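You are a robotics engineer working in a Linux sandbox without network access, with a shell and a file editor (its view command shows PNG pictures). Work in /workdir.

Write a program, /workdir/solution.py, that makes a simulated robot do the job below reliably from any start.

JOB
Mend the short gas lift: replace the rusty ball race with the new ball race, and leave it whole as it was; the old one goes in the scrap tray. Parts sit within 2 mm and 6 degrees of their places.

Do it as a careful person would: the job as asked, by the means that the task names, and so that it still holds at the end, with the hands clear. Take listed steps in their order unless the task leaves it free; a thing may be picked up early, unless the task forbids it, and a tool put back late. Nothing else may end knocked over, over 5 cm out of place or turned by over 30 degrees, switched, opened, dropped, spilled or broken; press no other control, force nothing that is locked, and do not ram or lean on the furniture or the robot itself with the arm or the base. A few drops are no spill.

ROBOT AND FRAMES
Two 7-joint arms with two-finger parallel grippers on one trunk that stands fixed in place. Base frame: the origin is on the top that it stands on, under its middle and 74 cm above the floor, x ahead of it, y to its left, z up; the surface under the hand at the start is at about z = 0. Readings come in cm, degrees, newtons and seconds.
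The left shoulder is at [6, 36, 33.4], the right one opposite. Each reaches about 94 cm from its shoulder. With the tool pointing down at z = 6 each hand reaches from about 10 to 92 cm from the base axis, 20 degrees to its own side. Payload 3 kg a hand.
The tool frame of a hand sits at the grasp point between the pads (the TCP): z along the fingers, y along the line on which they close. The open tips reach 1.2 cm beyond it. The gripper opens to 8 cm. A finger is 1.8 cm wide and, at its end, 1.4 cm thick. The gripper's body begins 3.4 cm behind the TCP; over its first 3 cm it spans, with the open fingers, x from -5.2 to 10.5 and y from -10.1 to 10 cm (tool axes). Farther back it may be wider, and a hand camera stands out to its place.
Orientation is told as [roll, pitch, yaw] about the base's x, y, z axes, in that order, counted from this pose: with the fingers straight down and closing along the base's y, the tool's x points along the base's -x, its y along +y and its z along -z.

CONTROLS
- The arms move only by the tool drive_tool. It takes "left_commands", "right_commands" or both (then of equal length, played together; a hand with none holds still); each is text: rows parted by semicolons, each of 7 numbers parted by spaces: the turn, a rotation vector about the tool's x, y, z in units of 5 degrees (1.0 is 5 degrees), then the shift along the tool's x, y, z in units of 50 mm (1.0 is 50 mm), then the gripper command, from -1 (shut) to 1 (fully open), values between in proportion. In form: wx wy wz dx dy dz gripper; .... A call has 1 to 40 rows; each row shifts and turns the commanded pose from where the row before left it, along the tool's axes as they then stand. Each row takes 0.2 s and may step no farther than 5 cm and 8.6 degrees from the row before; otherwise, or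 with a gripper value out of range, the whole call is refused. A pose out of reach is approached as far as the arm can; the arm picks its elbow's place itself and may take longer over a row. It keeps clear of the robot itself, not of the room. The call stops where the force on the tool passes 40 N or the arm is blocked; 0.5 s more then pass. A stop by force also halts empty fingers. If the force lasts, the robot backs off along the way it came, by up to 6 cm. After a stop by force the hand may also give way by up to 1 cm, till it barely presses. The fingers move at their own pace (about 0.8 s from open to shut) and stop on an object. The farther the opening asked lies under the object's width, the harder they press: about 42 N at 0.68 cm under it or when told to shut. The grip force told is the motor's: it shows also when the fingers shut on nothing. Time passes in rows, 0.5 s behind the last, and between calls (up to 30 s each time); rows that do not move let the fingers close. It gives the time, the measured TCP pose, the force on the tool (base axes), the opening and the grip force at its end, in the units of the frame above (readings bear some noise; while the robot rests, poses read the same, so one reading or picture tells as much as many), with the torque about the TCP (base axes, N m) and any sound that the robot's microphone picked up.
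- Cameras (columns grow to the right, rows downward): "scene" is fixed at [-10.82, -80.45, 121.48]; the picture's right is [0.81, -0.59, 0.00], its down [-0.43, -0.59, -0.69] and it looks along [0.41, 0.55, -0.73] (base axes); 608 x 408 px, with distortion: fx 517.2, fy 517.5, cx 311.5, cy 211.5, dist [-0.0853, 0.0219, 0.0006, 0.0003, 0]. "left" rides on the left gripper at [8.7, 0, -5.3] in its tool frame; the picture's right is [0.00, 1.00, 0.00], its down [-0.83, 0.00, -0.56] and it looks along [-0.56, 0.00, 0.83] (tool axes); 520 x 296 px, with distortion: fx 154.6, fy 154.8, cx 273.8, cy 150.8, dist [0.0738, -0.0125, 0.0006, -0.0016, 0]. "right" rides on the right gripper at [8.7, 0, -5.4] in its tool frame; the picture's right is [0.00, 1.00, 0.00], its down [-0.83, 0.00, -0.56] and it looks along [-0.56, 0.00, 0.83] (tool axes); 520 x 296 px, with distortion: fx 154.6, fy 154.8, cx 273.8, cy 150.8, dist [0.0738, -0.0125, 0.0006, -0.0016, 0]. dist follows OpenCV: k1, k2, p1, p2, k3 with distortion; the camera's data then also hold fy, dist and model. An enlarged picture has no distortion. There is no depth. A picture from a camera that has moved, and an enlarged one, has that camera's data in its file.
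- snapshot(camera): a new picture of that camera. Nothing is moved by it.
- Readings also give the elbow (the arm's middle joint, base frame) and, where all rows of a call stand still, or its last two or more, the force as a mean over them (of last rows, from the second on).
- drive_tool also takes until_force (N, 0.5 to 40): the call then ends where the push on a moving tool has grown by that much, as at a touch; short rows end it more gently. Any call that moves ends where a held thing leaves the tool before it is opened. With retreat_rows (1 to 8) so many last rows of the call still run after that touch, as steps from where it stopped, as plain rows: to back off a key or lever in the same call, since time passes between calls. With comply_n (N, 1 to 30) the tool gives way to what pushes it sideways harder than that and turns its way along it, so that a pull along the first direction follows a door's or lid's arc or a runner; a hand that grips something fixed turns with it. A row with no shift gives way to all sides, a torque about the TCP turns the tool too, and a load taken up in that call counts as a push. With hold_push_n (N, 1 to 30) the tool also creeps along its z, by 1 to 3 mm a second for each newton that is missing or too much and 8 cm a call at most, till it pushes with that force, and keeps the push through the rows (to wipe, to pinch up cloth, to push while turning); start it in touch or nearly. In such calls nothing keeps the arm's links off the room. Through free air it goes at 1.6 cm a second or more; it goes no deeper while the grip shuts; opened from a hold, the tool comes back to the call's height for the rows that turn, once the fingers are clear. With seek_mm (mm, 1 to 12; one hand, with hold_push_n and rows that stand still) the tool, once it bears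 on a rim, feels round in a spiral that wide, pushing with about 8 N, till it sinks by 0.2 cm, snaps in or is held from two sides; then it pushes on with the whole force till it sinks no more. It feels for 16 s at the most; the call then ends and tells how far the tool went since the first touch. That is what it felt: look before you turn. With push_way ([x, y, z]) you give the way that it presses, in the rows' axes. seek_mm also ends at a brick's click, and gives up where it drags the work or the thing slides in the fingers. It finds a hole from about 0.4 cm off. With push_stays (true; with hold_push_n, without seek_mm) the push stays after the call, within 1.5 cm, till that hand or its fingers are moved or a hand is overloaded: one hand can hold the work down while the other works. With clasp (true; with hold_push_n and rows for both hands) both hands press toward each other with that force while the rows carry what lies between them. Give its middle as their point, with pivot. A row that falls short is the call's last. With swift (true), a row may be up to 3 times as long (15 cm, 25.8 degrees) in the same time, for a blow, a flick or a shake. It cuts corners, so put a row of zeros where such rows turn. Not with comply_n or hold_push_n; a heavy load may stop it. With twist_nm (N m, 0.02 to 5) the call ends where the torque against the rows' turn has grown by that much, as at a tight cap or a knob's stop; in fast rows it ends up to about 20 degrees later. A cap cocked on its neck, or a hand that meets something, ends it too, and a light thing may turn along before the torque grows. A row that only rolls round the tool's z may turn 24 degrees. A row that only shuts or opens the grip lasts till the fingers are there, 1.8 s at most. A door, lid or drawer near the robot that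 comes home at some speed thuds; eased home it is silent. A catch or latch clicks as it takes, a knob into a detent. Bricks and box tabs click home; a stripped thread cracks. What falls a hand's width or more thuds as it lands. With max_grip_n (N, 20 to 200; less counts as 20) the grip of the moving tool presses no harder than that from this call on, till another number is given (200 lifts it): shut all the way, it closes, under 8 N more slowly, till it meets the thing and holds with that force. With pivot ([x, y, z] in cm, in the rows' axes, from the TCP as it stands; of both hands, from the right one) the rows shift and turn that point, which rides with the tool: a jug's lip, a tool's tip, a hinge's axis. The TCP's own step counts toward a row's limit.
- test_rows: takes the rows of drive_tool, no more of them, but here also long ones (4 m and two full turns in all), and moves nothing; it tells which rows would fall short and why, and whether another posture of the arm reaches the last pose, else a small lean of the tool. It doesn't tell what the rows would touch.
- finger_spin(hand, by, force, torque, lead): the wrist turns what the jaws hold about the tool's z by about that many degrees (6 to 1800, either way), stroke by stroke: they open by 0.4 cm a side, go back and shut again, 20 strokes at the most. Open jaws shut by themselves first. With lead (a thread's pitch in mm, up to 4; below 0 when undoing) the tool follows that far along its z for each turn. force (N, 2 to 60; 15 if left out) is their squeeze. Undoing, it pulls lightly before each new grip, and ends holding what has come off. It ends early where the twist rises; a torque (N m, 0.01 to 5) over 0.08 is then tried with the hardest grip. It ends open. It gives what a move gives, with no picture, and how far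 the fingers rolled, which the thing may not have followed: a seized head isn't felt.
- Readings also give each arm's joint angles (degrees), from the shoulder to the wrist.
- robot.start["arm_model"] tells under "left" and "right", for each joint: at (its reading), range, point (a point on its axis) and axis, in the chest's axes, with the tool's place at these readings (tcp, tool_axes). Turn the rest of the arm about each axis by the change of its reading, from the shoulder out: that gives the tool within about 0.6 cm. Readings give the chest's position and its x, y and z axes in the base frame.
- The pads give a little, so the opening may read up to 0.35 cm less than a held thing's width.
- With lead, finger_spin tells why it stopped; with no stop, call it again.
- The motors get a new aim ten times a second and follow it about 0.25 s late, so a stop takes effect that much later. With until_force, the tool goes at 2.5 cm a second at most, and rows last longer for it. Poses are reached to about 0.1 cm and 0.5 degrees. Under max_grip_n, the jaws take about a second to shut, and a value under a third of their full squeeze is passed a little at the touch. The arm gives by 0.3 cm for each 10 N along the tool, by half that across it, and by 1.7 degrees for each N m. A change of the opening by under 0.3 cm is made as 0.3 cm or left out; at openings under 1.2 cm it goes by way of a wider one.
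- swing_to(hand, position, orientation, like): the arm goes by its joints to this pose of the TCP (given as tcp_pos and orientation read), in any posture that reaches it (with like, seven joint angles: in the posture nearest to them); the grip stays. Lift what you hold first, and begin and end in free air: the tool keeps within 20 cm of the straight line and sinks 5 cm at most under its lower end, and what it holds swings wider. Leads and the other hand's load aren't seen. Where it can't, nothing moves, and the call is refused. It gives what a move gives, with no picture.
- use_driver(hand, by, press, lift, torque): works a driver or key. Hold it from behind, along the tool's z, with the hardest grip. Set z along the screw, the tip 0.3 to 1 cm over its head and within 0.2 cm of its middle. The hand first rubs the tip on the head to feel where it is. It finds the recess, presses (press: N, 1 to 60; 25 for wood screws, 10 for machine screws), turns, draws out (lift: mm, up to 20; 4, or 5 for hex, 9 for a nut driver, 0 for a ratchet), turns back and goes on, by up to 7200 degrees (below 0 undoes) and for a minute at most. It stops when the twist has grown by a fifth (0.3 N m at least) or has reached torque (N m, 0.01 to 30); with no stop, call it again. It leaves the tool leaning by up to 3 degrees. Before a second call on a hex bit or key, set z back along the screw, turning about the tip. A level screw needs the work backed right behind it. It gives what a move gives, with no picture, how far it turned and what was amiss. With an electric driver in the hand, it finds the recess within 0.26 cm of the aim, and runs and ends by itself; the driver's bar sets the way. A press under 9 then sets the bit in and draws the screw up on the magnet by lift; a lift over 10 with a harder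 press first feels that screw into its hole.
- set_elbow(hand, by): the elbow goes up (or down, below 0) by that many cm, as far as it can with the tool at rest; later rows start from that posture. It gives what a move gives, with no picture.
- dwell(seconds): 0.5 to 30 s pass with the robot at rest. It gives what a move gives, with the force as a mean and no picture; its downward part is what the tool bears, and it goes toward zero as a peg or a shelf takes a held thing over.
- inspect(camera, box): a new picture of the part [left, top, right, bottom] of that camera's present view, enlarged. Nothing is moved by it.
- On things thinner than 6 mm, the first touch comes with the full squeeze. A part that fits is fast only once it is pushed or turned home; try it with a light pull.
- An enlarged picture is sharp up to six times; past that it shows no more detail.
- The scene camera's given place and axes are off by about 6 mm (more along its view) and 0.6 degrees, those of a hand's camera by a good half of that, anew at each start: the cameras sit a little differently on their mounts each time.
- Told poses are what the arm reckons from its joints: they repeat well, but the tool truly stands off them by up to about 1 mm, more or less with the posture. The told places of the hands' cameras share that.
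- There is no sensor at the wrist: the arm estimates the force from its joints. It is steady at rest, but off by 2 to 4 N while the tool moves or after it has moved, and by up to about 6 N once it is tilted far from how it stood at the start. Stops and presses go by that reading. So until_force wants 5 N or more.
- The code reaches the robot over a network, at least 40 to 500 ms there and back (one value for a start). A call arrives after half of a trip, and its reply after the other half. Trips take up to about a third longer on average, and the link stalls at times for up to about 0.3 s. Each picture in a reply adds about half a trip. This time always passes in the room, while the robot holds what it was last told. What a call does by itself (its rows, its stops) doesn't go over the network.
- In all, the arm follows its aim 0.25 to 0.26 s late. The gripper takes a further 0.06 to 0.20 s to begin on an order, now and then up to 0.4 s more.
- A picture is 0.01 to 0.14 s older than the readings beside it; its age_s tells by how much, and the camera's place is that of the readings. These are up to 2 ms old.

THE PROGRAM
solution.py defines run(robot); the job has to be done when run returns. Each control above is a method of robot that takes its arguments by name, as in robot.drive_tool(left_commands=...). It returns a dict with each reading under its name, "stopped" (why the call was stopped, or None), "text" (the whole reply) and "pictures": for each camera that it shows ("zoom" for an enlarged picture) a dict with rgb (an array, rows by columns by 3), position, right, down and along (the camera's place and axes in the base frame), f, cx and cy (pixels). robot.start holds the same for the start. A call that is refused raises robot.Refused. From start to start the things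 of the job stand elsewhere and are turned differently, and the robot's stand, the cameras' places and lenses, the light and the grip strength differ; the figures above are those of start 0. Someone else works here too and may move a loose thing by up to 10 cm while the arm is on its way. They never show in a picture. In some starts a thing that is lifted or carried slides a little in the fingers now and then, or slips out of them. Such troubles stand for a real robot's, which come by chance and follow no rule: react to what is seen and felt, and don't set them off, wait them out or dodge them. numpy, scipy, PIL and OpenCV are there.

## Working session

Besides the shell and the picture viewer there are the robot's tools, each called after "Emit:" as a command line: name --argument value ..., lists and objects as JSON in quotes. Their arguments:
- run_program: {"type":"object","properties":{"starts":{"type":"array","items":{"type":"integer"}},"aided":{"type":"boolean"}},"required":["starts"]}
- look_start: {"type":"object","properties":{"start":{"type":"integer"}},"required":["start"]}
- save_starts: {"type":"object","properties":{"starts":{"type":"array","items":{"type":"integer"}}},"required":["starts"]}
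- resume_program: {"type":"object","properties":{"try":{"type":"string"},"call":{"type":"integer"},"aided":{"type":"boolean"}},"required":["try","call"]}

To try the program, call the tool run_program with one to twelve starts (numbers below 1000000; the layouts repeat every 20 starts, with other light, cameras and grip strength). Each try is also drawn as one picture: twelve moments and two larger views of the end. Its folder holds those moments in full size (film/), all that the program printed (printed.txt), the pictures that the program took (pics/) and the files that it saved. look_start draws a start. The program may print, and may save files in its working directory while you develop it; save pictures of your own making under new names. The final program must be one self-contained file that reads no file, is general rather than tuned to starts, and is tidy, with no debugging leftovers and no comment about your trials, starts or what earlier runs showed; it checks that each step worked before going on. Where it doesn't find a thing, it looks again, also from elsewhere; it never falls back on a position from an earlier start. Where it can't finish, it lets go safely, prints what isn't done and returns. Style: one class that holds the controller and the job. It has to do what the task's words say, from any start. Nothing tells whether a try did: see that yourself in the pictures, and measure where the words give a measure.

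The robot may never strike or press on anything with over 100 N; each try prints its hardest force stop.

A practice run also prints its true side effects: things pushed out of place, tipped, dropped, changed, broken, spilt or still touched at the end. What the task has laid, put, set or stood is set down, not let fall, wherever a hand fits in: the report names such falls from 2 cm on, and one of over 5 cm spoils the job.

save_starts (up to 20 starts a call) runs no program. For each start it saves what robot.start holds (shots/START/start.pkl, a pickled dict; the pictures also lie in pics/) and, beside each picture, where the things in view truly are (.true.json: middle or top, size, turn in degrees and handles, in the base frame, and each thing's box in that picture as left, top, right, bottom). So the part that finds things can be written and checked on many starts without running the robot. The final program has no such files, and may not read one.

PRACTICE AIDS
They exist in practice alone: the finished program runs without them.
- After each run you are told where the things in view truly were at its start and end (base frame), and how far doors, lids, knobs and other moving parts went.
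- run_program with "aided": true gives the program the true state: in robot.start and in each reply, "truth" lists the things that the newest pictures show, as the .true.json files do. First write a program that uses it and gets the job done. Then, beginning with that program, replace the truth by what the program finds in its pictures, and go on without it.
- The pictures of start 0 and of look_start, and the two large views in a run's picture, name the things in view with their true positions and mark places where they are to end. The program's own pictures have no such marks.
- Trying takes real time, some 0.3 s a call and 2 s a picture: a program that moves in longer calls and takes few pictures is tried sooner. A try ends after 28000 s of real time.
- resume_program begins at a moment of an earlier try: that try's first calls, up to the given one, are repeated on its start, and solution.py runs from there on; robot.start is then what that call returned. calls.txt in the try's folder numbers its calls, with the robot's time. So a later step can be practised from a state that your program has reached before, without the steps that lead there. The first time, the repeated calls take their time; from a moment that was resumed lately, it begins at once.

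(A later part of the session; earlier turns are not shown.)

```bash
cd /workdir && sed -n 1,330p job.py
```

```text
"""Mends the short gas lift by swapping its rusty ball race for the new one.

The left hand takes the lift apart from the top, parks the parts on the kit's board,
puts the rusty race in the scrap tray and builds the lift up again on the new race.
Things are found by fitting their known outlines to the hand camera's pictures.
Lengths are in cm, angles in degrees and forces in newtons.
"""

from collections import namedtuple
from itertools import product
from types import SimpleNamespace

import cv2
import numpy as np
from scipy.optimize import least_squares
from scipy.spatial.transform import Rotation

UP = np.array([0.0, 0.0, 1.0])
DOWNWARD = np.diag([-1.0, 1.0, -1.0])  # the tool's axes, as columns, with the fingers down
TIP = 1.2  # from the TCP to the fingertips
ROW_TIME = 0.2
RIGHT_HAND_REST = (28.0, -68.0, 45.0)
LOOKOUTS = np.array([(26, -8), (26, -28), (28, 12), (44, -22), (44, -2), (44, 16), (42, 32),
                     (17, -18), (17, 0), (56, 28)], float)
LOOKOUT_HEIGHT = 44.0
CELL = 0.5  # of the map of the bench
BENCH = np.stack(np.meshgrid(np.arange(0, 80, CELL), np.arange(-80, 80, CELL), indexing="ij"), -1)
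HAND_BODY = np.array(list(product(np.linspace(-5.2, 10.5, 9), np.linspace(-10.1, 10.1, 11), (-3.4, -7))))

# Edges of a finger pad as the hand camera sees them: tool axes, y counted from the jaw's face.
PAD_EDGES = (((1.09, 0.81, -0.59), (1.09, 0.81, 0.61)),
             ((0.99, 0.68, -0.69), (-0.47, 0.68, -0.69)),
             ((-0.57, 0.08, -0.69), (-0.57, 0.6, -0.69)))

# Colours: lowest and highest log brightness, log red over green and log blue over green.
RED = ((3.5, 0.45, -0.35), (5.0, 1.4, 0.15))
BLUE = ((3.6, -0.9, 0.1), (5.6, -0.12, 0.7))
RUST = ((3.2, 0.17, -0.6), (4.8, 0.62, -0.15))
BRASS = ((4.2, -0.05, -0.7), (5.3, 0.2, -0.3))
PALE = ((4.1, -0.16, -0.3), (5.6, 0.12, 0.1))
BLACK = ((2.0, -0.2, -0.3), (4.45, 0.15, 0.2))
SLATE = ((3.0, -0.2, -0.15), (4.9, 0.08, 0.3))
WOOD = ((4.5, 0.0, -0.5), (5.6, 0.25, -0.18))

# profile: (radius, height) corners from foot to top; hole: radius of the hole in its top;
# seat: height of its foot over the rod's tip when it is in place;
# grip: height of the fingertips over its foot when it is taken off the rod.
Part = namedtuple("Part", "name profile hole colour seat grip")
RACE_PROFILE = ((1.25, 0.075), (1.25, 0.425))
LOWER_WASHER = Part("lower thrust washer", ((1.25, 0), (1.25, 0.3)), 0.45, PALE, -3.2, 0.09)
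OLD_RACE = Part("rusty ball race", RACE_PROFILE, 0.45, RUST, -2.9, 0.15)
NEW_RACE = Part("new ball race", RACE_PROFILE, 0.45, BLUE, -2.9, 0.15)
UPPER_WASHER = LOWER_WASHER._replace(name="upper thrust washer", seat=-2.4)
TUBE = Part("outer tube", ((2.5, 0), (2.48, 6), (2.32, 9.7), (2.15, 10)), 0.47, BLACK, -11.8, 7.9)
NYLON_WASHER = Part("nylon washer", ((1.7, 0), (1.7, 0.3)), 0.45, PALE, -1.8, 0.06)
END_WASHER = Part("end washer", ((1.4, 0), (1.4, 0.4)), 0.45, BRASS, -1.5, 0.12)
CAP = Part("retaining cap", ((1.2, 0), (1.2, 1.37), (1.07, 1.5)), 0, RED, -1.03, 0.2)
TRAY = Part("scrap tray", ((6, 0), (6, 2.5)), 0, SLATE, None, None)
TRAY_WIDTH = 9.0
TRAY_FLOOR = 0.4
LIFT_HEIGHT = 21.4  # from the board to the rod's tip
OVER_RACE = [UPPER_WASHER, TUBE, NYLON_WASHER, END_WASHER, CAP]
WORN = [LOWER_WASHER, OLD_RACE] + OVER_RACE
MENDED = [LOWER_WASHER, NEW_RACE] + OVER_RACE


class GasLiftJob:
    """Drives the robot, reads its pictures and does the job."""

    def __init__(self, robot):
        self.robot = robot
        self.readings = dict(robot.start)
        self.aim, self.aim_axes = self.tool_pose()
        self.opening = 8.0
        self.mount_turn, self.mount_shift = np.eye(3), np.zeros(3)
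        self.rod_tip = None
        self.rod_sightings = []
        self.places = {}  # the last seen pose of each thing that is off the rod
        self.held = None
        self.floor = self.relief = None  # heights of the bench, bare and with what stands on it

    # ------------------------------------------------------------------ arm

    def call(self, control, **arguments):
        reply = getattr(self.robot, control)(**arguments)
        self.readings.update(reply)
        return reply

    @staticmethod
    def pose_in(readings):
        turn = Rotation.from_euler("xyz", readings["left_orientation"], degrees=True)
        return np.array(readings["left_tcp_pos"], float), turn.as_matrix() @ DOWNWARD

    def tool_pose(self):
        return self.pose_in(self.readings)

    def drive(self, rows, **options):
        """Plays rows, each a turn and a shift in the tool's axes."""
        grip = self.opening / 4 - 1
        text = ";".join(" ".join(f"{value:.5f}" for value in (*np.divide(row, 5), grip))
                        for row in rows)
        reply = self.call("drive_tool", left_commands=text, **options)
        if reply["stopped"]:
            self.aim, self.aim_axes = self.tool_pose()
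        return reply

    def move(self, position, speed=8.0, guard=None):
        """Moves in a straight line; False if a push of `guard` or anything else stopped it."""
        options = {"until_force": guard} if guard else {}
        start, axes = self.aim, self.aim_axes
        way = position - start
        count = int(np.linalg.norm(way) / (speed * ROW_TIME)) + 1
        for done in range(0, count, 40):
            rows = [np.r_[0, 0, 0, way @ axes / count]] * min(40, count - done)
            stopped = self.drive(rows, **options)["stopped"]
            if stopped and "row's line" in stopped:
                self.aim = start + way * ((self.aim - start) @ way) / (way @ way)
                self.aim_axes = axes
            if stopped:
                return False
        self.aim = start + way
        return True

    def move_to_height(self, height, **options):
        return self.move(np.r_[self.aim[:2], height], **options)

    def set_opening(self, opening):
        self.opening = opening
        self.drive([np.zeros(6)])

    def arm_pose(self, hand, angles):
        """The TCP, the tool's axes and each joint's point and axis at these joint angles."""
        model = self.robot.start["arm_model"][hand]
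        turn = np.array(self.robot.start["chest axes"]).T
        shift = np.array(self.robot.start["chest position"])
        changes = np.subtract(angles, model["at"])[:, None] * model["axis"]
        steps = Rotation.from_rotvec(changes, degrees=True).as_matrix()
        joints = []
        for step, point, axis in zip(steps, model["point"], model["axis"]):
            joints.append((turn @ point + shift, turn @ axis))
            shift = shift + turn @ (point - step @ point)
            turn = turn @ step
        return turn @ model["tcp"] + shift, turn @ np.array(model["tool_axes"]).T, joints

    def posture(self, position, axes, hand="left"):
        """Elbow-up joint angles for a pose, or None if it is out of reach."""
        def error(angles):
            tcp, tool, _ = self.arm_pose(hand, angles)
            twist = Rotation.from_matrix(tool.T @ axes).as_rotvec()
            return np.r_[tcp - position, 20 * twist, 0.01 * angles[2]]

        model = self.robot.start["arm_model"][hand]
        low, high = (np.array(model["range"]) + [6, -6]).T
        reach = np.subtract(position, model["point"][0])
        heading = -np.degrees(np.arctan2(reach[1], reach[0]))
        roll = heading + np.degrees(np.arctan2(-axes[0, 1], axes[1, 1]))
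        middle = (low[6] + high[6]) / 2
        guess = [heading, 15, 0, 110, 0, 70, (roll - middle + 180) % 360 - 180 + middle]
        fit = least_squares(error, np.clip(guess, low + 1, high - 1), bounds=(low, high), max_nfev=30)
        return fit.x if np.linalg.norm(fit.fun[:6]) < 0.3 else None

    def swing(self, position, axes=DOWNWARD, hand="left"):
        """Goes by the joints to a pose in free air; False if it did not get there."""
        angles = self.posture(position, axes, hand)
        if angles is None:
            return False
        orientation = Rotation.from_matrix(axes @ DOWNWARD).as_euler("xyz", degrees=True)
        try:
            reply = self.call("swing_to", hand=hand, position=[float(value) for value in position],
                              orientation=orientation.tolist(), like=angles.tolist())
        except self.robot.Refused:
            return False
        if reply["stopped"]:
            self.aim, self.aim_axes = self.tool_pose()
        elif hand == "left":
            self.aim, self.aim_axes = np.array(position, float), axes
        return not reply["stopped"]

    def travel_height(self, axes):
        """The TCP's height at which the hand passes over the lift, turning to `axes` on the way."""
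        hanging = TIP + (self.held.grip if self.held else 0)
        turning = np.abs(axes - self.aim_axes).max() > 0.2 or axes[2, 2] > -0.95
        return self.rod_tip[2] + 3 + hanging + 10 * turning

    def travel(self, point, axes=DOWNWARD):
        """Rises and goes over a point; False if it did not get there."""
        height = self.travel_height(axes)
        if self.aim[2] < height - 0.5:
            slowly = min(self.aim[2] + 2, height)
            if not (self.move_to_height(slowly, speed=5) and self.move_to_height(height, speed=15)):
                return False
        target = np.r_[point[:2], height]
        there = np.allclose(target, self.aim, atol=0.25) and np.allclose(axes, self.aim_axes)
        return there or self.swing(target, axes)

    # ------------------------------------------------------------- pictures

    def look(self, centre=None, radius=None):
        """An enlarged picture of a ball of space, or else of all that the hand camera sees."""
        lens = self.robot.start["pictures"]["left"]
        size = np.array(lens["rgb"].shape[1::-1])
        low, high = np.zeros(2), size
        if centre is not None:
            spot = self.in_camera(centre)
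            middle = lens["f"] * spot[:2] / spot[2] + [lens["cx"], lens["cy"]]
            half = max(lens["f"] * radius * np.linalg.norm(spot) / spot[2] ** 2, 24)
            low, high = np.clip(middle - half, 0, size - 48), np.clip(middle + half, 48, size)
        box = [int(value) for value in (*low, *high)]
        return self.develop(self.call("inspect", camera="left", box=box)["pictures"]["zoom"])

    def in_camera(self, point):
        """A point in the hand camera's axes, as the hand stands now."""
        lens = self.robot.start["pictures"]["left"]
        (tcp, axes), (first_tcp, first_axes) = self.tool_pose(), self.pose_in(self.robot.start)
        sight = first_tcp + first_axes @ axes.T @ (point - tcp) - lens["position"]
        return self.mount_turn @ [lens["right"], lens["down"], lens["along"]] @ sight + self.mount_shift

    def develop(self, picture):
        """A picture's true viewpoint with its maps of colour and edges."""
        axes = self.mount_turn @ [picture["right"], picture["down"], picture["along"]]
        rgb = cv2.GaussianBlur(picture["rgb"].astype(np.float32), (0, 0), 1.2)
        red, green, blue = cv2.split(np.log(rgb + 8))
        dx, dy = (cv2.Sobel(rgb, -1, *order, scale=1 / 160) for order in ((1, 0), (0, 1)))
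        xx, xy, yy = (dx * dx).sum(2), (dx * dy).sum(2), (dy * dy).sum(2)
        grain = float(np.sqrt(np.median(xx + yy)))
        slants = np.dstack([xx - yy, 2 * xy]) / (xx + yy + (2.5 * grain + 0.02) ** 2)[..., None]
        return SimpleNamespace(
            eye=picture["position"] - self.mount_shift @ axes, axes=axes, f=picture["f"],
            middle=np.array([picture["cx"], picture["cy"]]), size=np.array(red.shape[::-1]),
            colours=np.dstack([(red + green + blue) / 3, red - green, blue - green]),
            gradients=np.dstack([xx, xy, yy]), grain=grain, slants=cv2.GaussianBlur(slants, (0, 0), 2))

    @staticmethod
    def project(view, points):
        spots = (points - view.eye) @ view.axes.T
        return view.f * spots[..., :2] / np.maximum(spots[..., 2:], 0.1) + view.middle

    def in_frame(self, view, points):
        pixels = self.project(view, points)
        return np.all((pixels > 2) & (pixels < view.size - 3), axis=-1)

    @staticmethod
    def sample(image, pixels):
        """An image's values at a table of pixels; zero outside it."""
        return cv2.remap(image, pixels.astype(np.float32), None, cv2.INTER_LINEAR)

    @staticmethod
    def is_colour(colours, colour):
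        return np.all((colours >= colour[0]) & (colours <= colour[1]), axis=-1)

    # --------------------------------------------------------------- shapes

    @staticmethod
    def straight_edges(edges, spacing):
        """Points and tangents along straight edges, which are given by their ends."""
        points, tangents = [], []
        for start, end in np.array(edges, float):
            length = np.linalg.norm(end - start)
            points.append(np.linspace(start, end, int(length / spacing) + 1))
            tangents.append(np.tile((end - start) / length, (len(points[-1]), 1)))
        return np.concatenate(points), np.concatenate(tangents)

    @staticmethod
    def height(part):
        return part.profile[0][1] + part.profile[-1][1]

    @staticmethod
    def width(part):
        return 2 * part.profile[0][0]

    def tray_outline(self, centre, lengthwise):
        """The tray's rim, without its round corners, and points inside it."""
        half = np.array([self.width(TRAY) * lengthwise, TRAY_WIDTH * np.cross(UP, lengthwise)]) / 2
        rim = [((-0.8, side), (0.8, side)) for side in (1, -1)]
        rim += [((side, -0.8), (side, 0.8)) for side in (1, -1)]
        inside = np.array(list(product((-0.7, -0.2, 0.2, 0.7), (-0.6, -0.4, 0.4, 0.6))))
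        top = centre + self.height(TRAY) / 2 * UP
        return *self.straight_edges(top + np.array(rim) @ half, 0.4), centre + inside @ half

    def round_outline(self, part, centre, axis, eye):
        """The edges of a round part that show from the eye, and points inside it."""
        first = np.cross(axis, np.eye(3)[np.abs(axis).argmin()])
        first /= np.linalg.norm(first)
        angles = np.linspace(0, 2 * np.pi, 60, endpoint=False)[:, None]
        out = np.cos(angles) * first + np.sin(angles) * np.cross(axis, first)
        around = np.cross(axis, out)
        foot = centre - self.height(part) / 2 * axis
        (radius, bottom), (_, top) = part.profile[0], part.profile[-1]
        corners = np.array([(0, bottom), *part.profile, (0, top)], float)
        rings = foot + corners[:, :1, None] * out + corners[:, 1:, None] * axis
        steps = np.diff(corners, axis=0)
        facing = [((rise * out - widening * axis) * (eye - ring)).sum(1)
                  for (widening, rise), ring in zip(steps, rings)]
        edges = []
        for index in range(1, len(steps)):
            below, above = facing[index - 1] > 0, facing[index] > 0
            square = abs(steps[index - 1] @ steps[index]) < 0.1
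            shows = (below ^ above) | (below & square & (index in (1, len(steps) - 1)))
            edges.append((rings[index][shows], around[shows]))
            if steps[index, 1] > 0.5:
                for k in np.nonzero(above != np.roll(above, 1))[0]:
                    share = facing[index][k] / (facing[index][k] - facing[index][k - 1])
                    ends = (1 - share) * rings[index:index + 2, k] + share * rings[index:index + 2, k - 1]
                    edges.append(self.straight_edges([ends], radius / 9))
        if part.hole and facing[-1][0] > 0:
            edges.append((foot + top * axis + part.hole * out[::3], around[::3]))
        levels = (0.2, 0.5, 0.9) if top > radius else (1, 1, 1)
        inside = [foot + level * top * axis + share * radius * out[::5]
                  for level, share in zip(levels, (0.5, 0.85, 0.7))]
        return *(np.concatenate(column) for column in zip(*edges)), np.concatenate(inside)

    def shape(self, view, points, tangents, inside):
        """What a picture can show of an outline, with the normals of its edges in the picture."""
        shown = self.in_frame(view, points)
        along = self.project(view, points + 0.01 * tangents) - self.project(view, points)
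        normals = along[:, ::-1] * [-1, 1] / (np.linalg.norm(along, axis=1, keepdims=True) + 1e-12)
        return SimpleNamespace(view=view, points=points[shown], normals=normals[shown],
                               inside=inside[self.in_frame(view, inside)])

    def shape_of(self, view, part, centre, axis):
        if part is TRAY:
            return self.shape(view, *self.tray_outline(centre, axis))
        return self.shape(view, *self.round_outline(part, centre, axis, view.eye))

    # -------------------------------------------------------------- fitting

    def likeness(self, shape, colour, shifts):
        """How well a picture's colours and edges agree with a shape at each of many shifts."""
        view, scores = shape.view, np.zeros(len(shifts))
        if len(shape.points) < 20 or len(shape.inside) < 4:
```

```bash
cd /workdir && sed -n 330,640p job.py
```

```text
        if len(shape.points) < 20 or len(shape.inside) < 4:
            return scores
        coloured = self.is_colour(view.colours, colour).astype(np.float32)
        nx, ny = shape.normals.T
        slants = np.stack([nx * nx - ny * ny, 2 * nx * ny], 1)
        for batch in np.array_split(np.arange(len(shifts)), len(shifts) // 4000 + 1):
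            share = self.sample(coloured, self.project(view, shape.inside + shifts[batch, None])).mean(1)
            batch, share = batch[share > 0.25], share[share > 0.25]
            if len(batch):
                seen = self.sample(view.slants, self.project(view, shape.points + shifts[batch, None]))
                scores[batch] = share * (seen * slants).sum(2).mean(1)
        return scores

    def nearest_edges(self, shape, pixels, reach):
        """The best edge within reach across the shape at each pixel, and how clear it is."""
        offsets = np.arange(-reach - 1, reach + 1.01, 0.5)
        across = pixels[:, None] + offsets[:, None] * shape.normals[:, None]
        xx, xy, yy = cv2.split(self.sample(shape.view.gradients, across))
        nx, ny = shape.normals[:, :1], shape.normals[:, 1:]
        power = np.maximum(xx * nx * nx + 2 * xy * nx * ny + yy * ny * ny, 0)
        strength, offsets = np.sqrt(power), offsets[1:-1]
        before, here, after = strength[:, :-2], strength[:, 1:-1], strength[:, 2:]
        is_edge = (here >= before) & (here > after) & (power > 0.8 * (xx + yy))[:, 1:-1]
        clarity = is_edge * here / (here + 4 * shape.view.grain + 0.05) * np.exp(-(offsets / reach) ** 2 / 2)
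        best = np.arange(len(pixels)), clarity.argmax(1)
        summit = 0.25 * (before - after)[best] / np.minimum((before - 2 * here + after)[best], -1e-9)
        offset = offsets[best[1]] + np.clip(summit, -0.5, 0.5)
        return pixels + offset[:, None] * shape.normals, clarity[best]

    def align(self, shapes, pivot, shift, stiffness, reaches=(6, 3, 2)):
        """Shifts and turns shapes together onto the edges in their pictures.

        Gives the turn about the pivot, the shift and the share of the edges that were met.
        """
        def pixels(shape, change):
            turn = Rotation.from_rotvec(change[3:], degrees=True)
            return self.project(shape.view, pivot + turn.apply(shape.points - pivot) + change[:3])

        def misses(change):
            return np.concatenate([((pixels(shape, change) - edges) * shape.normals).sum(1)
                                   for shape, (edges, _) in zip(shapes, seen)])

        def error(change):
            miss = np.sqrt(clarity) * misses(change) * 3 / reach
            softened = np.sign(miss) * np.sqrt(np.log1p(miss * miss)) * reach / 3
            return np.r_[softened, stiffness * (change - start)]

        change = start = np.r_[shift, 0, 0, 0]
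        for reach in reaches:
            seen = [self.nearest_edges(shape, pixels(shape, change), reach) for shape in shapes]
            clarity = np.concatenate([clear for _, clear in seen])
            change = least_squares(error, change, max_nfev=25).x
        met = np.mean((np.abs(misses(change)) < 1.2) & (clarity > 0.2))
        return Rotation.from_rotvec(change[3:], degrees=True).as_matrix(), change[:3], met

    def match(self, view, part, guesses, span, rise):
        """The best (score, centre, axis) within `span` sideways and `rise` upward of the guesses."""
        matches = []
        for centre, axis in guesses:
            sight = centre - view.eye
            step = 2.5 * np.linalg.norm(sight) / view.f
            sizes = (step, step, 2 * step * abs(sight[2]) / self.width(part))
            steps = [size * np.arange(-int(extent / size + 0.5), int(extent / size + 0.5) + 1)
                     for extent, size in zip((*np.broadcast_to(span, 2), rise), sizes)]
            shifts = np.stack(np.meshgrid(*steps), -1).reshape(-1, 3) @ [(1, 0, 0), (0, 1, 0), sight / sight[2]]
            scores = self.likeness(self.shape_of(view, part, centre, axis), part.colour, shifts)
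            matches.append((scores.max(), centre + shifts[scores.argmax()], axis))
        return max(matches, key=lambda match: match[0])

    def fit(self, view, part, guesses, span, rise, loose=False):
        """The pose of a part near one of the guesses, or None; a loose part's axis is fitted too."""
        score, centre, axis = self.match(view, part, guesses, span, rise)
        shape = self.shape_of(view, part, centre, axis)
        if score < 0.1 or len(shape.points) < 20 or len(shape.inside) < 4:
            return None
        stiffness = np.r_[0, 0, 1 / rise, [0.3 if loose else 100] * 3]
        turn, shift, met = self.align([shape], centre, np.zeros(3), stiffness)
        inside = self.project(view, centre + shift + (shape.inside - centre) @ turn.T)
        coloured = self.is_colour(self.sample(view.colours, inside[None]), part.colour).mean()
        pose = SimpleNamespace(centre=centre + shift, axis=turn @ axis, score=score, met=met, coloured=coloured)
        in_range = min(abs(pose.centre[2] - guess[2]) for guess, _ in guesses) < rise + 0.2
        return pose if met > 0.45 and coloured > 0.45 and in_range else None

    def examine(self, part, guesses, span, rise, loose=False):
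        """Fits a part in a new picture of it."""
        radius = np.hypot(self.width(part), self.height(part)) / 2 + span
        return self.fit(self.look(guesses[0][0], radius), part, guesses, span, rise, loose)

    def calibrate(self):
        """Finds how the hand camera really sits from the finger pads, open and shut."""
        shapes = []
        for opening in (0, 8):
            self.set_opening(opening)
            tcp, axes = self.tool_pose()
            jaw = np.array([0, self.readings["left_grip_width"] / 2, 0])
            edges = np.add(PAD_EDGES, jaw)
            inside = np.concatenate([np.linspace(*edge, 8) - [0, 0.12, 0] for edge in edges[:2]])
            for side in (axes, axes * [1, -1, 1]):
                view = self.look(tcp + side @ (jaw + [0.4, 0.4, 0]), 2.2)
                outline = self.straight_edges(tcp + edges @ side.T, 0.045)
                shapes.append(self.shape(view, *outline, tcp + inside @ side.T))
        shifts = np.array(list(product(np.arange(-1.2, 1.21, 0.1), repeat=3)))
        scores = sum(self.likeness(shape, BLACK, shifts) for shape in shapes)
        turn, shift, met = self.align(shapes, view.eye, shifts[scores.argmax()],
                                      np.r_[0, 0, 0, 1.5, 1.5, 1.5], (10, 5, 3, 2))
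        if met > 0.55:
            self.mount_turn, self.mount_shift = view.axes @ turn @ view.axes.T, view.axes @ shift
        return met > 0.55

    # -------------------------------------------------------------- finding

    @staticmethod
    def headings(step, turn=360):
        """Level directions, those nearest to straight ahead first."""
        angles = np.radians(sorted(np.arange(-turn / 2, turn / 2, step), key=abs))
        return [np.array([np.cos(angle), np.sin(angle), 0]) for angle in angles]

    def rests(self, part, point):
        """The (centre, axis) of each way in which a thing may rest on a point."""
        standing = point + self.height(part) / 2 * UP
        if part is TRAY:
            return [(standing, heading) for heading in self.headings(7.5, 180)]
        if part is TUBE:
            lying = point + self.width(part) / 2 * UP
            return [(standing, UP), (standing, -UP)] + [(lying, heading) for heading in self.headings(10)]
        return [(standing, UP)]

    def spot(self, part, level, rise):
        """Looks for a thing that rests at about this level anywhere under the hand."""
        point = np.r_[self.aim[:2] + [2, 0], level]
        score, centre, _ = self.match(self.look(point, 13), part, self.rests(part, point)[::2], (12, 20), rise)
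        if score < 0.1:
            return None
        return self.examine(part, self.rests(part, np.r_[centre[:2], level]), 2, rise + 1, part in (TUBE, TRAY))

    def find(self, part):
        """Looks for a loose thing where it was last seen, then all over the bench."""
        last = self.places.pop(part, None)
        near = last.centre[:2] if last else self.rod_tip[:2]
        lookouts = sorted(LOOKOUTS, key=lambda lookout: np.linalg.norm(lookout - near))
        pose = None
        if last and self.travel(last.centre):
            pose = self.examine(part, [(last.centre, last.axis)], 1.5, 1, part in (TUBE, TRAY))
            if not pose:
                self.call("dwell", seconds=2)
                lookouts.insert(0, near - [2, 0])
        for lookout in lookouts:
            if not pose and self.travel(lookout):
                pose = self.spot(part, self.rod_tip[2] - LIFT_HEIGHT, 1)
        if pose:
            self.places[part] = pose
        return pose

    def find_lift(self):
        calibrated = False
        for lookout in LOOKOUTS:
            if self.swing(np.r_[lookout, LOOKOUT_HEIGHT]):
                calibrated = calibrated or self.calibrate()
                cap = calibrated and self.spot(CAP, LIFT_HEIGHT, 3)
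                if cap:
                    self.rod_tip = cap.centre - (CAP.seat + self.height(CAP) / 2) * UP
                    return
        raise RuntimeError("the gas lift was not found")

    def seated(self, part):
        """The centre of a part that is in its place on the rod."""
        return self.rod_tip + (part.seat + self.height(part) / 2) * UP

    def top_part(self, stack):
        """The uppermost of these parts that shows on the rod, and its pose."""
        tolerance = 0.3 if self.rod_sightings else 1.2
        for radius in (2.6, 3.6):
            view = self.look(self.rod_tip - 1.5 * UP, radius + tolerance)
            for part in stack[::-1]:
                pose = self.fit(view, part, [(self.seated(part), UP)], tolerance, tolerance)
                if pose and np.linalg.norm(pose.centre - self.seated(part)) < 1.5 * tolerance:
                    return part, pose
        return None, None

    def read_stack(self, stack):
        """Goes over the lift and tells its uppermost part and that part's pose."""
        for offset in ((0, 0, 0), (-2, 2, 0), (2, -2, 0)):
            if self.travel(self.rod_tip + offset):
                part, pose = self.top_part(stack)
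                if part:
                    return part, pose
        raise RuntimeError("the parts on the rod could not be made out")

    # ------------------------------------------------------------ the bench

    def survey(self, target=None):
        """Maps the heights of the bench from one wide picture, leaving out the target thing."""
        view, level = self.look(), self.rod_tip[2] - LIFT_HEIGHT
        cells = np.dstack([BENCH, np.full(BENCH.shape[:2], level)])
        pixels = self.project(view, cells)
        seen = self.in_frame(view, cells) & (pixels[..., 1] < view.middle[1] + 0.3 * view.f)
        colours = self.sample(view.colours, pixels)
        brightness, warmth = colours[..., 0], colours[..., 1] - colours[..., 2]
        wood = seen & self.is_colour(colours, WOOD)
        if wood.sum() < 500:
            raise RuntimeError("the kit's board was not found")
        brightness = brightness - np.median(brightness[wood])
        bare = seen & (np.abs(warmth - np.median(warmth[wood])) < 0.13) & (brightness > -0.7)
        _, labels, stats, _ = cv2.connectedComponentsWithStats(bare.astype(np.uint8))
        pieces = 1 + np.nonzero(stats[1:, cv2.CC_STAT_AREA] > 0.2 * stats[1:, cv2.CC_STAT_AREA].max())[0]
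        board = np.zeros(bare.shape, np.uint8)
        cv2.fillConvexPoly(board, cv2.convexHull(cv2.findNonZero(np.isin(labels, pieces).astype(np.uint8))), 1)
        board = board > 0
        clutter = board & ~bare
        bright = cv2.morphologyEx((seen & ~board & (brightness > -0.2)).astype(np.uint8),
                                  cv2.MORPH_CLOSE, np.ones((9, 9), np.uint8))
        self.floor = np.where(seen, level * board, np.nan)
        self.relief = level * board + np.minimum(2 * self.depth_in(clutter), 2.6) + 2 * self.depth_in(bright & ~board)
        if target:
            pose = self.places[target]
            reach = np.hypot(self.width(target), self.height(target)) / 2 + 1
            self.relief[self.distances(pose.centre) < reach] = -np.inf
        towers = [(self.rod_tip, 2.6 if TUBE in self.places else 3.7, self.rod_tip[2] + 2)]
        for part, pose in self.places.items():
            if part not in (target, self.held, TRAY):
                margin = 1.2 if part is TUBE else 0.3
                towers.append((pose.centre, self.width(part) / 2 + margin, pose.centre[2] + self.height(part) / 2 + margin))
        for centre, radius, top in towers:
            self.relief = np.where(self.distances(centre) < radius, np.maximum(self.relief, top), self.relief)

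    @staticmethod
    def depth_in(mask):
        """How far each cell of the map lies inside a mask."""
        return CELL * cv2.distanceTransform(mask.astype(np.uint8), cv2.DIST_L2, 5)

    @staticmethod
    def distances(point):
        return np.linalg.norm(BENCH - point[:2], axis=-1)

    def sunk(self, points):
        """How far, in all, points lie under the heights of the map."""
        cells = np.clip(np.rint((points[:, :2] - BENCH[0, 0]) / CELL).astype(int), 0, np.array(self.relief.shape) - 1)
        return np.maximum(self.relief[tuple(cells.T)] - points[:, 2] - 0.5, 0).sum()

    def crowding(self, position, axes, opening, limit=np.inf):
        """How far hand and wrist would run into things at a pose; infinite if out of reach."""
        fingers = [(x, side * (opening / 2 + y), z) for x in (-0.9, 0.9) for side in (1, -1)
                   for y, z in ((0.2, TIP), (1.4, TIP), (2.4, -1), (4, -2.5))]
        overlap = self.sunk(position + np.r_[HAND_BODY, fingers] @ axes.T)
        if overlap > limit:
            return np.inf
        angles = self.posture(position, axes)
        if angles is None or self.posture(np.r_[position[:2], self.travel_height(axes)], axes) is None:
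            return np.inf
        joints = self.arm_pose("left", angles)[2]
        (elbow, _), (wrist, hinge) = joints[3], joints[5]
        balls = np.array([wrist, wrist + 7 * hinge, (2 * wrist + elbow) / 3 + 4 * hinge])
        under = np.array([(x, y, -np.sqrt(37 - x * x - y * y))
                          for x, y in product(range(-6, 7, 2), repeat=2) if x * x + y * y < 37])
        return overlap + self.sunk((balls[:, None] + under).reshape(-1, 3))

    def free_place(self, radius, near, options, keep_off=()):
        """The bare spot nearest to `near`, best on the board, where one of the options has room.

        An option is a list of hand poses, each the tool's axes and the TCP from the spot.
        Gives the spot and the option's first pose.
        """
        room = sum(self.depth_in((self.floor == level) & (self.relief == self.floor))
                   for level in (0, np.nanmax(self.floor)))
        cost = self.distances(near) + 25 * (self.floor == 0)
        usable = (room > radius) & (np.abs(BENCH[..., 1]) < 34) & (np.abs(BENCH[..., 0] - 35) < 16)
        for centre, distance in keep_off:
            usable &= self.distances(centre) > distance
        tried = np.zeros_like(usable)
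        for cell in np.argwhere(usable)[np.argsort(cost[usable])]:
            if not tried[tuple(cell)]:
                spot = np.r_[BENCH[tuple(cell)], self.floor[tuple(cell)]]
                tried |= self.distances(spot) < 1.1
                for poses in options:
                    if all(self.crowding(spot + reach, axes, self.width(self.held) + 1.2, 0) == 0
                           for axes, reach in poses):
                        return spot, poses[0]
        raise RuntimeError(f"there is no room to put the {self.held.name} down")

    # ------------------------------------------------------------- handling

    def holding(self):
        """Whether the part that was gripped is still between the fingers."""
        if self.held and not -0.65 < self.readings["left_grip_width"] - self.width(self.held) < 0.15:
            if self.readings["left_grip_width"] < self.width(self.held):
                print(f"The {self.held.name} is not in the fingers.")
                under = np.r_[self.tool_pose()[0][:2], self.height(self.held) / 2 + 0.5]
                self.places[self.held] = SimpleNamespace(centre=under, axis=UP)
            self.release(self.width(self.held) + 1.2)
        return self.held is not None

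    def release(self, opening):
        self.held = None
        self.set_opening(opening)

    def grasp(self, part, target):
        """Comes down on a part from above and shuts the fingers at the TCP `target`."""
        self.move(np.r_[target[:2], self.aim[2]], speed=4)
        self.move(target, speed=2.5, guard=8)
        if self.tool_pose()[0][2] > target[2] + 0.3:
            return False
        self.set_opening(0)
        if not -0.65 < self.readings["left_grip_width"] - self.width(part) < 0.15:
            self.set_opening(self.width(part) + 1.2)
            return False
        self.held = part
        return True

    def pick_up(self, part, axes, reach, opening):
        """Closes in on a loose part, looking again on the way, and grips it at `reach` from its centre."""
        pose = self.places[part]
```

```bash
cd /workdir && sed -n 640,920p job.py; cat dbg.py
```

```text
        pose = self.places[part]
        guard = 10 if self.crowding(pose.centre + reach, axes, opening) or axes[2, 2] > -0.95 else None
        self.set_opening(opening)
        if not self.travel(pose.centre + reach, axes):
            return False
        for gap in (11, 4.5) if part is TUBE else (9, 2.5 + self.height(part) / 2):
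            if not self.move(pose.centre + reach + gap * UP, guard=guard):
                return False
            pose = self.examine(part, [(pose.centre, pose.axis)], 1.2, 0.8, part is TUBE)
            if not pose:
                return False
            self.places[part] = pose
        return self.grasp(part, pose.centre + reach)

    def set_down(self, target):
        """Lowers the held part until it rests, with the TCP at about `target`, and lets go."""
        guard = 10 if self.aim_axes[2, 2] > -0.95 else None
        touched = self.move(target + 2.5 * UP, guard=guard) and not self.move(target - UP, speed=1.5, guard=6)
        if not (self.holding() and touched) or self.aim[2] > target[2] + 1.5:
            return False
        self.release(self.width(self.held) + 1)
        return self.move_to_height(self.aim[2] + 4.5, speed=5)

    def put_down(self, spot, axes, reach):
        there = self.travel(spot + reach, axes)
        return self.holding() and there and self.set_down(spot + reach)

    def upright_reach(self, part):
        """From under a standing part to the TCP that holds it."""
        return (TIP + (part.grip if part in (TUBE, CAP) else 0.03)) * UP

    def keep_off(self, part):
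        """The (centre, distance) pairs that a parked part has to keep to leave the others free."""
        return [(pose.centre, 15 if part is TUBE and other in (TRAY, NEW_RACE, UPPER_WASHER)
                 else (self.width(part) + self.width(other)) / 2 + 2)
                for other, pose in self.places.items() if other is not part]

    def park(self):
        """Sets the held part down on a free spot and sees that it stays there."""
        part = self.held
        near = self.rod_tip if part is TUBE else self.rod_tip + [-6, 20, 0]
        self.survey()
        spot, (axes, reach) = self.free_place(self.width(part) / 2 + 0.8, near,
                                              [[(DOWNWARD, self.upright_reach(part))]], self.keep_off(part))
        if self.put_down(spot, axes, reach):
            self.places[part] = SimpleNamespace(centre=spot + self.height(part) / 2 * UP, axis=UP)
            return self.still_there(part)
        return False

    def still_there(self, part):
        last = self.places[part]
        pose = self.examine(part, [(last.centre, last.axis)], 1.3, 0.6, part in (TUBE, TRAY))
        self.places[part] = pose or last
        return pose is not None

    def tube_grip(self, axis, side, end, lean):
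        """The tool's axes, and the TCP from the tube's centre, to grip it from a side.

        The hand leans by 0 or 45 degrees toward an end, with its camera away from that end.
        """
        cos, sin = np.cos(np.radians(lean)), np.sin(np.radians(lean))
        x, z = sin * side - cos * end * axis, -cos * side - sin * end * axis
        return np.column_stack([x, np.cross(z, x), z]), (3.0 * end if lean else 0) * axis

    def turn_tube(self):
        """Brings a fallen tube a step nearer to standing on its open end."""
        pose, half = self.places[TUBE], self.height(TUBE) / 2
        if pose.axis[2] < -0.7:
            choices = [(side, -1, 45) for side in self.headings(30)]
        else:
            side = UP - pose.axis[2] * pose.axis
            choices = [(side / np.linalg.norm(side), *how) for how in ((1, 45), (1, 0), (-1, 0))]
        grips = [self.tube_grip(pose.axis, *choice) for choice in choices]
        best = int(np.argmin([self.crowding(pose.centre + reach, axes, 7.5) for axes, reach in grips]))
        if not self.pick_up(TUBE, *grips[best], 7.5):
            return
        _, end, lean = choices[best]
        if (end, lean) == (1, 45):
            radius, lift = 3.3, half * UP
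            options = [[self.tube_grip(UP, side, 1, 45), (DOWNWARD, self.upright_reach(TUBE) - lift)]
                       for side in self.headings(30)]
        else:
            radius, lift = half + 1, self.width(TUBE) / 2 * UP
            options = [[self.tube_grip(axis, UP, end, lean), self.tube_grip(axis, UP, 1, 45)]
                       for axis in self.headings(30)]
        options = [[(axes, reach + lift) for axes, reach in poses] for poses in options]
        spot, (axes, reach) = self.free_place(radius, pose.centre, options, self.keep_off(TUBE))
        if self.put_down(spot, axes, reach):
            self.places[TUBE] = SimpleNamespace(centre=spot + lift, axis=UP)

    def find_standing(self, part):
        """Finds a loose part and, if it is the tube and has fallen, stands it up."""
        for _ in range(6):
            if self.held:
                self.park()
            pose = self.find(part)
            if not pose or pose.axis[2] > 0.95:
                return pose
            if self.travel(pose.centre - [4, 0, 0]):
                self.survey(part)
                self.turn_tube()
        raise RuntimeError(f"the {part.name} could not be stood up")

    def fetch(self, part):
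        """Finds a loose part and picks it up, with the hand turned so that it has room."""
        pose = self.find_standing(part)
        if not pose:
            raise RuntimeError(f"the {part.name} was not found")
        self.survey(part)
        reach = self.upright_reach(part) - self.height(part) / 2 * UP
        opening = self.width(part) + 1.2
        best, least = None, np.inf
        for heading in self.headings(15):
            axes = np.column_stack([-heading, np.cross(UP, heading), -UP])
            crowding = self.crowding(pose.centre + reach, axes, opening, least)
            if crowding < least:
                best, least = axes, crowding
            if least == 0:
                break
        if best is None:
            raise RuntimeError(f"the {part.name} is out of reach")
        return self.pick_up(part, best, reach, opening)

    # -------------------------------------------------------------- the rod

    def take_off(self, part, trim):
        """Lifts the uppermost part off the rod; tells how to change `trim`, the grip's height."""
        self.set_opening(self.width(part) + 1.2)
        target = self.rod_tip + (part.seat + part.grip + trim + TIP) * UP
        if not self.grasp(part, target):
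            return -0.06
        self.move_to_height(target[2] + 2.15, speed=1.5 if part is CAP else 4)
        if part is TUBE:
            self.rock()
        self.move_to_height(self.travel_height(DOWNWARD) + (3.5 if part is TUBE else 0))
        if not self.holding():
            return -0.04
        below = WORN[WORN.index(part) - 1]
        if self.top_part(WORN[:WORN.index(part) + 1])[0] in (below, None):
            return 0
        print(f"The {below.name} came away with the {part.name}; putting them back.")
        self.move_to_height(target[2], speed=2.5, guard=12)
        self.release(self.width(part) + 1.2)
        return 0.07

    def rock(self):
        """Rocks the half-lifted tube a little, so that a washer that clings in it stays on the rod."""
        rows = [np.r_[angle, 0, 0, 0, 0, 0] for angle in (1.25, 1.25, -2.5, -2.5, 1.25, 1.25)]
        self.drive(rows, pivot=[0, 0, 8.5])

    def held_offset(self):
        """The held part's centre from the TCP, or None if it sits too crooked to be fitted."""
        part, tcp = self.held, self.tool_pose()[0]
        centre = tcp - self.upright_reach(part) + self.height(part) / 2 * UP
        leans = (0, 3, -3) if part is TUBE else (0, 10, -10)
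        guesses = [(centre, Rotation.from_euler("y", lean, degrees=True).apply(UP)) for lean in leans]
        pose = self.examine(part, guesses, 1.2, 0.8 if part is TUBE else 0.3, loose=True)
        if pose and np.degrees(np.arccos(pose.axis[2])) < (1.5 if part is TUBE else 12):
            return pose.centre - tcp
        return None

    def thread(self):
        """Lowers the held part over the rod onto its seat and lets go of it there."""
        part = self.held
        for _ in range(3):
            if not (self.travel(self.rod_tip) and self.holding()):
                return False
            offset = self.held_offset()
            if offset is None:
                return False
            target = self.seated(part) - offset
            self.move(np.r_[target[:2], target[2] - part.seat + 0.8], speed=4)
            for force in (6, 9, 12, 15):
                self.move(target - 0.5 * UP, speed=2.5 if part is TUBE else 1.5, guard=force)
                if not self.holding():
                    return False
                if self.tool_pose()[0][2] < target[2] + 0.3:
                    if part is CAP:
                        self.press_home()
                    self.release(self.width(part) + 1.2)
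                    self.move_to_height(self.aim[2] + 3.5, speed=5)
                    self.aim = self.tool_pose()[0] if part is CAP else self.aim
                    return True
        return False

    def press_home(self):
        for force in (14, 20, 25, 30):
            if "snap" in self.drive([np.zeros(6)] * 6, hold_push_n=force)["text"]:
                return

    # -------------------------------------------------------------- the job

    def strip(self):
        """Takes everything over the lower thrust washer off the rod."""
        trim, previous = 0, None
        for _ in range(20):
            part, pose = self.read_stack(WORN)
            if part is LOWER_WASHER:
                return
            self.places.pop(part, None)
            self.rod_sightings.append(self.rod_tip + pose.centre - self.seated(part))
            self.rod_tip = np.median(self.rod_sightings, axis=0)
            trim = trim if part is previous else 0
            trim, previous = trim + self.take_off(part, trim), part
            if self.held is OLD_RACE:
                return
            if self.held and self.park():
                print(f"The {part.name} is off the rod and parked.")
            elif part is TUBE and self.read_stack(WORN)[0] is not TUBE:
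                self.find_standing(TUBE)
        raise RuntimeError("the lift could not be taken apart")

    def in_tray(self):
        """Whether the rusty race, as last seen, lies in the tray."""
        tray, race = self.places[TRAY], self.places[OLD_RACE]
        offset = race.centre - tray.centre
        return (abs(offset @ tray.axis) < self.width(TRAY) / 2 - 1
                and abs(offset @ np.cross(UP, tray.axis)) < TRAY_WIDTH / 2 - 1)

    def scrap(self):
        """Lays the rusty race in the scrap tray."""
        for _ in range(6):
            if not (self.holding() or self.fetch(OLD_RACE)):
                continue
            tray = self.find(TRAY)
            if not tray:
                raise RuntimeError("the scrap tray was not found")
            if not (self.travel(tray.centre) and self.move(tray.centre + 11 * UP) and self.still_there(TRAY)):
                continue
            spot = self.places[TRAY].centre + (TRAY_FLOOR - self.height(TRAY) / 2) * UP
            if self.holding() and self.set_down(spot + self.upright_reach(OLD_RACE)):
                self.places[OLD_RACE] = SimpleNamespace(centre=spot + self.height(OLD_RACE) / 2 * UP, axis=UP)
                if self.still_there(OLD_RACE) and self.find(TRAY) and self.in_tray():
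                    return
        raise RuntimeError("the rusty race could not be laid in the tray")

    def build(self):
        """Puts the new race and all that belongs over it on the rod."""
        for _ in range(24):
            top, _ = self.read_stack(MENDED)
            self.places.pop(top, None)
            if top is CAP:
                return
            part = MENDED[MENDED.index(top) + 1]
            if self.fetch(part) and self.thread():
                print(f"The {part.name} is on the rod.")
            elif self.holding():
                self.park()
        raise RuntimeError("the lift could not be put together")

    def get_ready(self):
        self.swing(RIGHT_HAND_REST, hand="right")
        self.find_lift()
        for part in (NEW_RACE, TRAY):
            if not self.find(part):
                raise RuntimeError(f"the {part.name} was not found")

    def run(self):
        steps = [("find the lift, the new race and the tray", self.get_ready),
                 ("take the lift apart", self.strip),
                 ("put the rusty race in the scrap tray", self.scrap),
                 ("put the lift together with the new race", self.build)]
        while steps:
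            steps[0][1]()
            print(f"Done: {steps.pop(0)[0]}.")
        self.travel(self.rod_tip)
        self.move_to_height(LOOKOUT_HEIGHT)


def run(robot):
    GasLiftJob(robot).run()


# ---- practice harness (never part of the final program) ----
import time as _time
class Debug(GasLiftJob):
    n = 0
    def log(self, *a):
        print('t=%.1f' % self.readings['time'], *a)
    def call(self, control, **k):
        r = super().call(control, **k); self.calls = getattr(self, 'calls', 0) + 1
        if control != 'inspect':
            L = self.readings; hd = [l for l in r['text'].split('\n') if l.startswith('heard')]
            st = (r.get('stopped') or ''); st = 'TOUCH' if "row's line" in st else st[:130]
            self.log('#%d' % self.calls, control[:5], L['left_tcp_pos'], L['left_orientation'], 'F', L['left_wrist_force'], 'w', L['left_grip_width'], {a: b for a, b in k.items() if a in ('until_force', 'hold_push_n')} or '', st, *hd)
        return r
    def develop(self, p):
        v = super().develop(p); self.n += 1; v.n = self.n; v.rgb = p['rgb']
        import pickle
        pickle.dump(dict({k: x for k, x in p.items() if k != 'rgb'}, mount=(self.mount_turn, self.mount_shift), truth=self.readings.get('truth'), tcp=self.readings['left_tcp_pos'], ori=self.readings['left_orientation'], w=self.readings['left_grip_width']), open('v%03d.pkl' % self.n, 'wb'))
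        cv2.imwrite('v%03d.png' % self.n, p['rgb'][:, :, ::-1]); return v
    def true(self, part, near):
        name = part.name.replace('upper ', '').replace('lower ', '')
        c = sorted([t for t in self.readings.get('truth') or [] if t['name'] == name], key=lambda t: np.linalg.norm(t['centre'] - near))
        return c[0] if c else None
    def align(self, *a, **k):
        r = super().align(*a, **k); self.met = r[2]; return r
    def match(self, view, part, guesses, span, rise):
        t = _time.time(); r = super().match(view, part, guesses, span, rise); self.score = r[0]; self.met = -1
        if np.ndim(span): self.log('  scan v%03d' % view.n, part.name, round(r[0], 2), r[1].round(1), r[2].round(2), '%.1fs' % (_time.time() - t))
        return r
    def fit(self, view, part, guesses, span, rise, loose=False):
        p = super().fit(view, part, guesses, span, rise, loose)
        if p:
            t = self.true(part, p.centre)
            self.log('  fit v%03d' % view.n, part.name, p.centre.round(2), p.axis.round(3) if loose else '', 'score %.2f met %.2f col %.2f' % (self.score, self.met, p.coloured), 'ERR %s tilt %s' % ((p.centre - t['centre']).round(2), t['tilt']) if t else '')
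        elif self.score >= 0.1 or span > 0.3: self.log('  nofit v%03d' % view.n, part.name, 'score %.2f met %.2f' % (self.score, self.met))
        return p
    def survey(self, target=None):
        super().survey(target)
        im = np.dstack([np.clip(self.relief, 0, 10) * 25, np.nan_to_num(self.floor, nan=-0.4) * 100 + 60, np.clip(self.relief, 0, 25) * 10]).clip(0, 255).astype(np.uint8)
        cv2.imwrite('map%03d.png' % self.n, im)
    def calibrate(self):
        r = super().calibrate(); self.log('  calibrated', r, round(self.met, 2), self.mount_shift.round(2)); return r
def run(robot):
    try:
        Debug(robot).run()
    except Exception:
        import traceback; print(traceback.format_exc())
    print('\n' * 2600)
```

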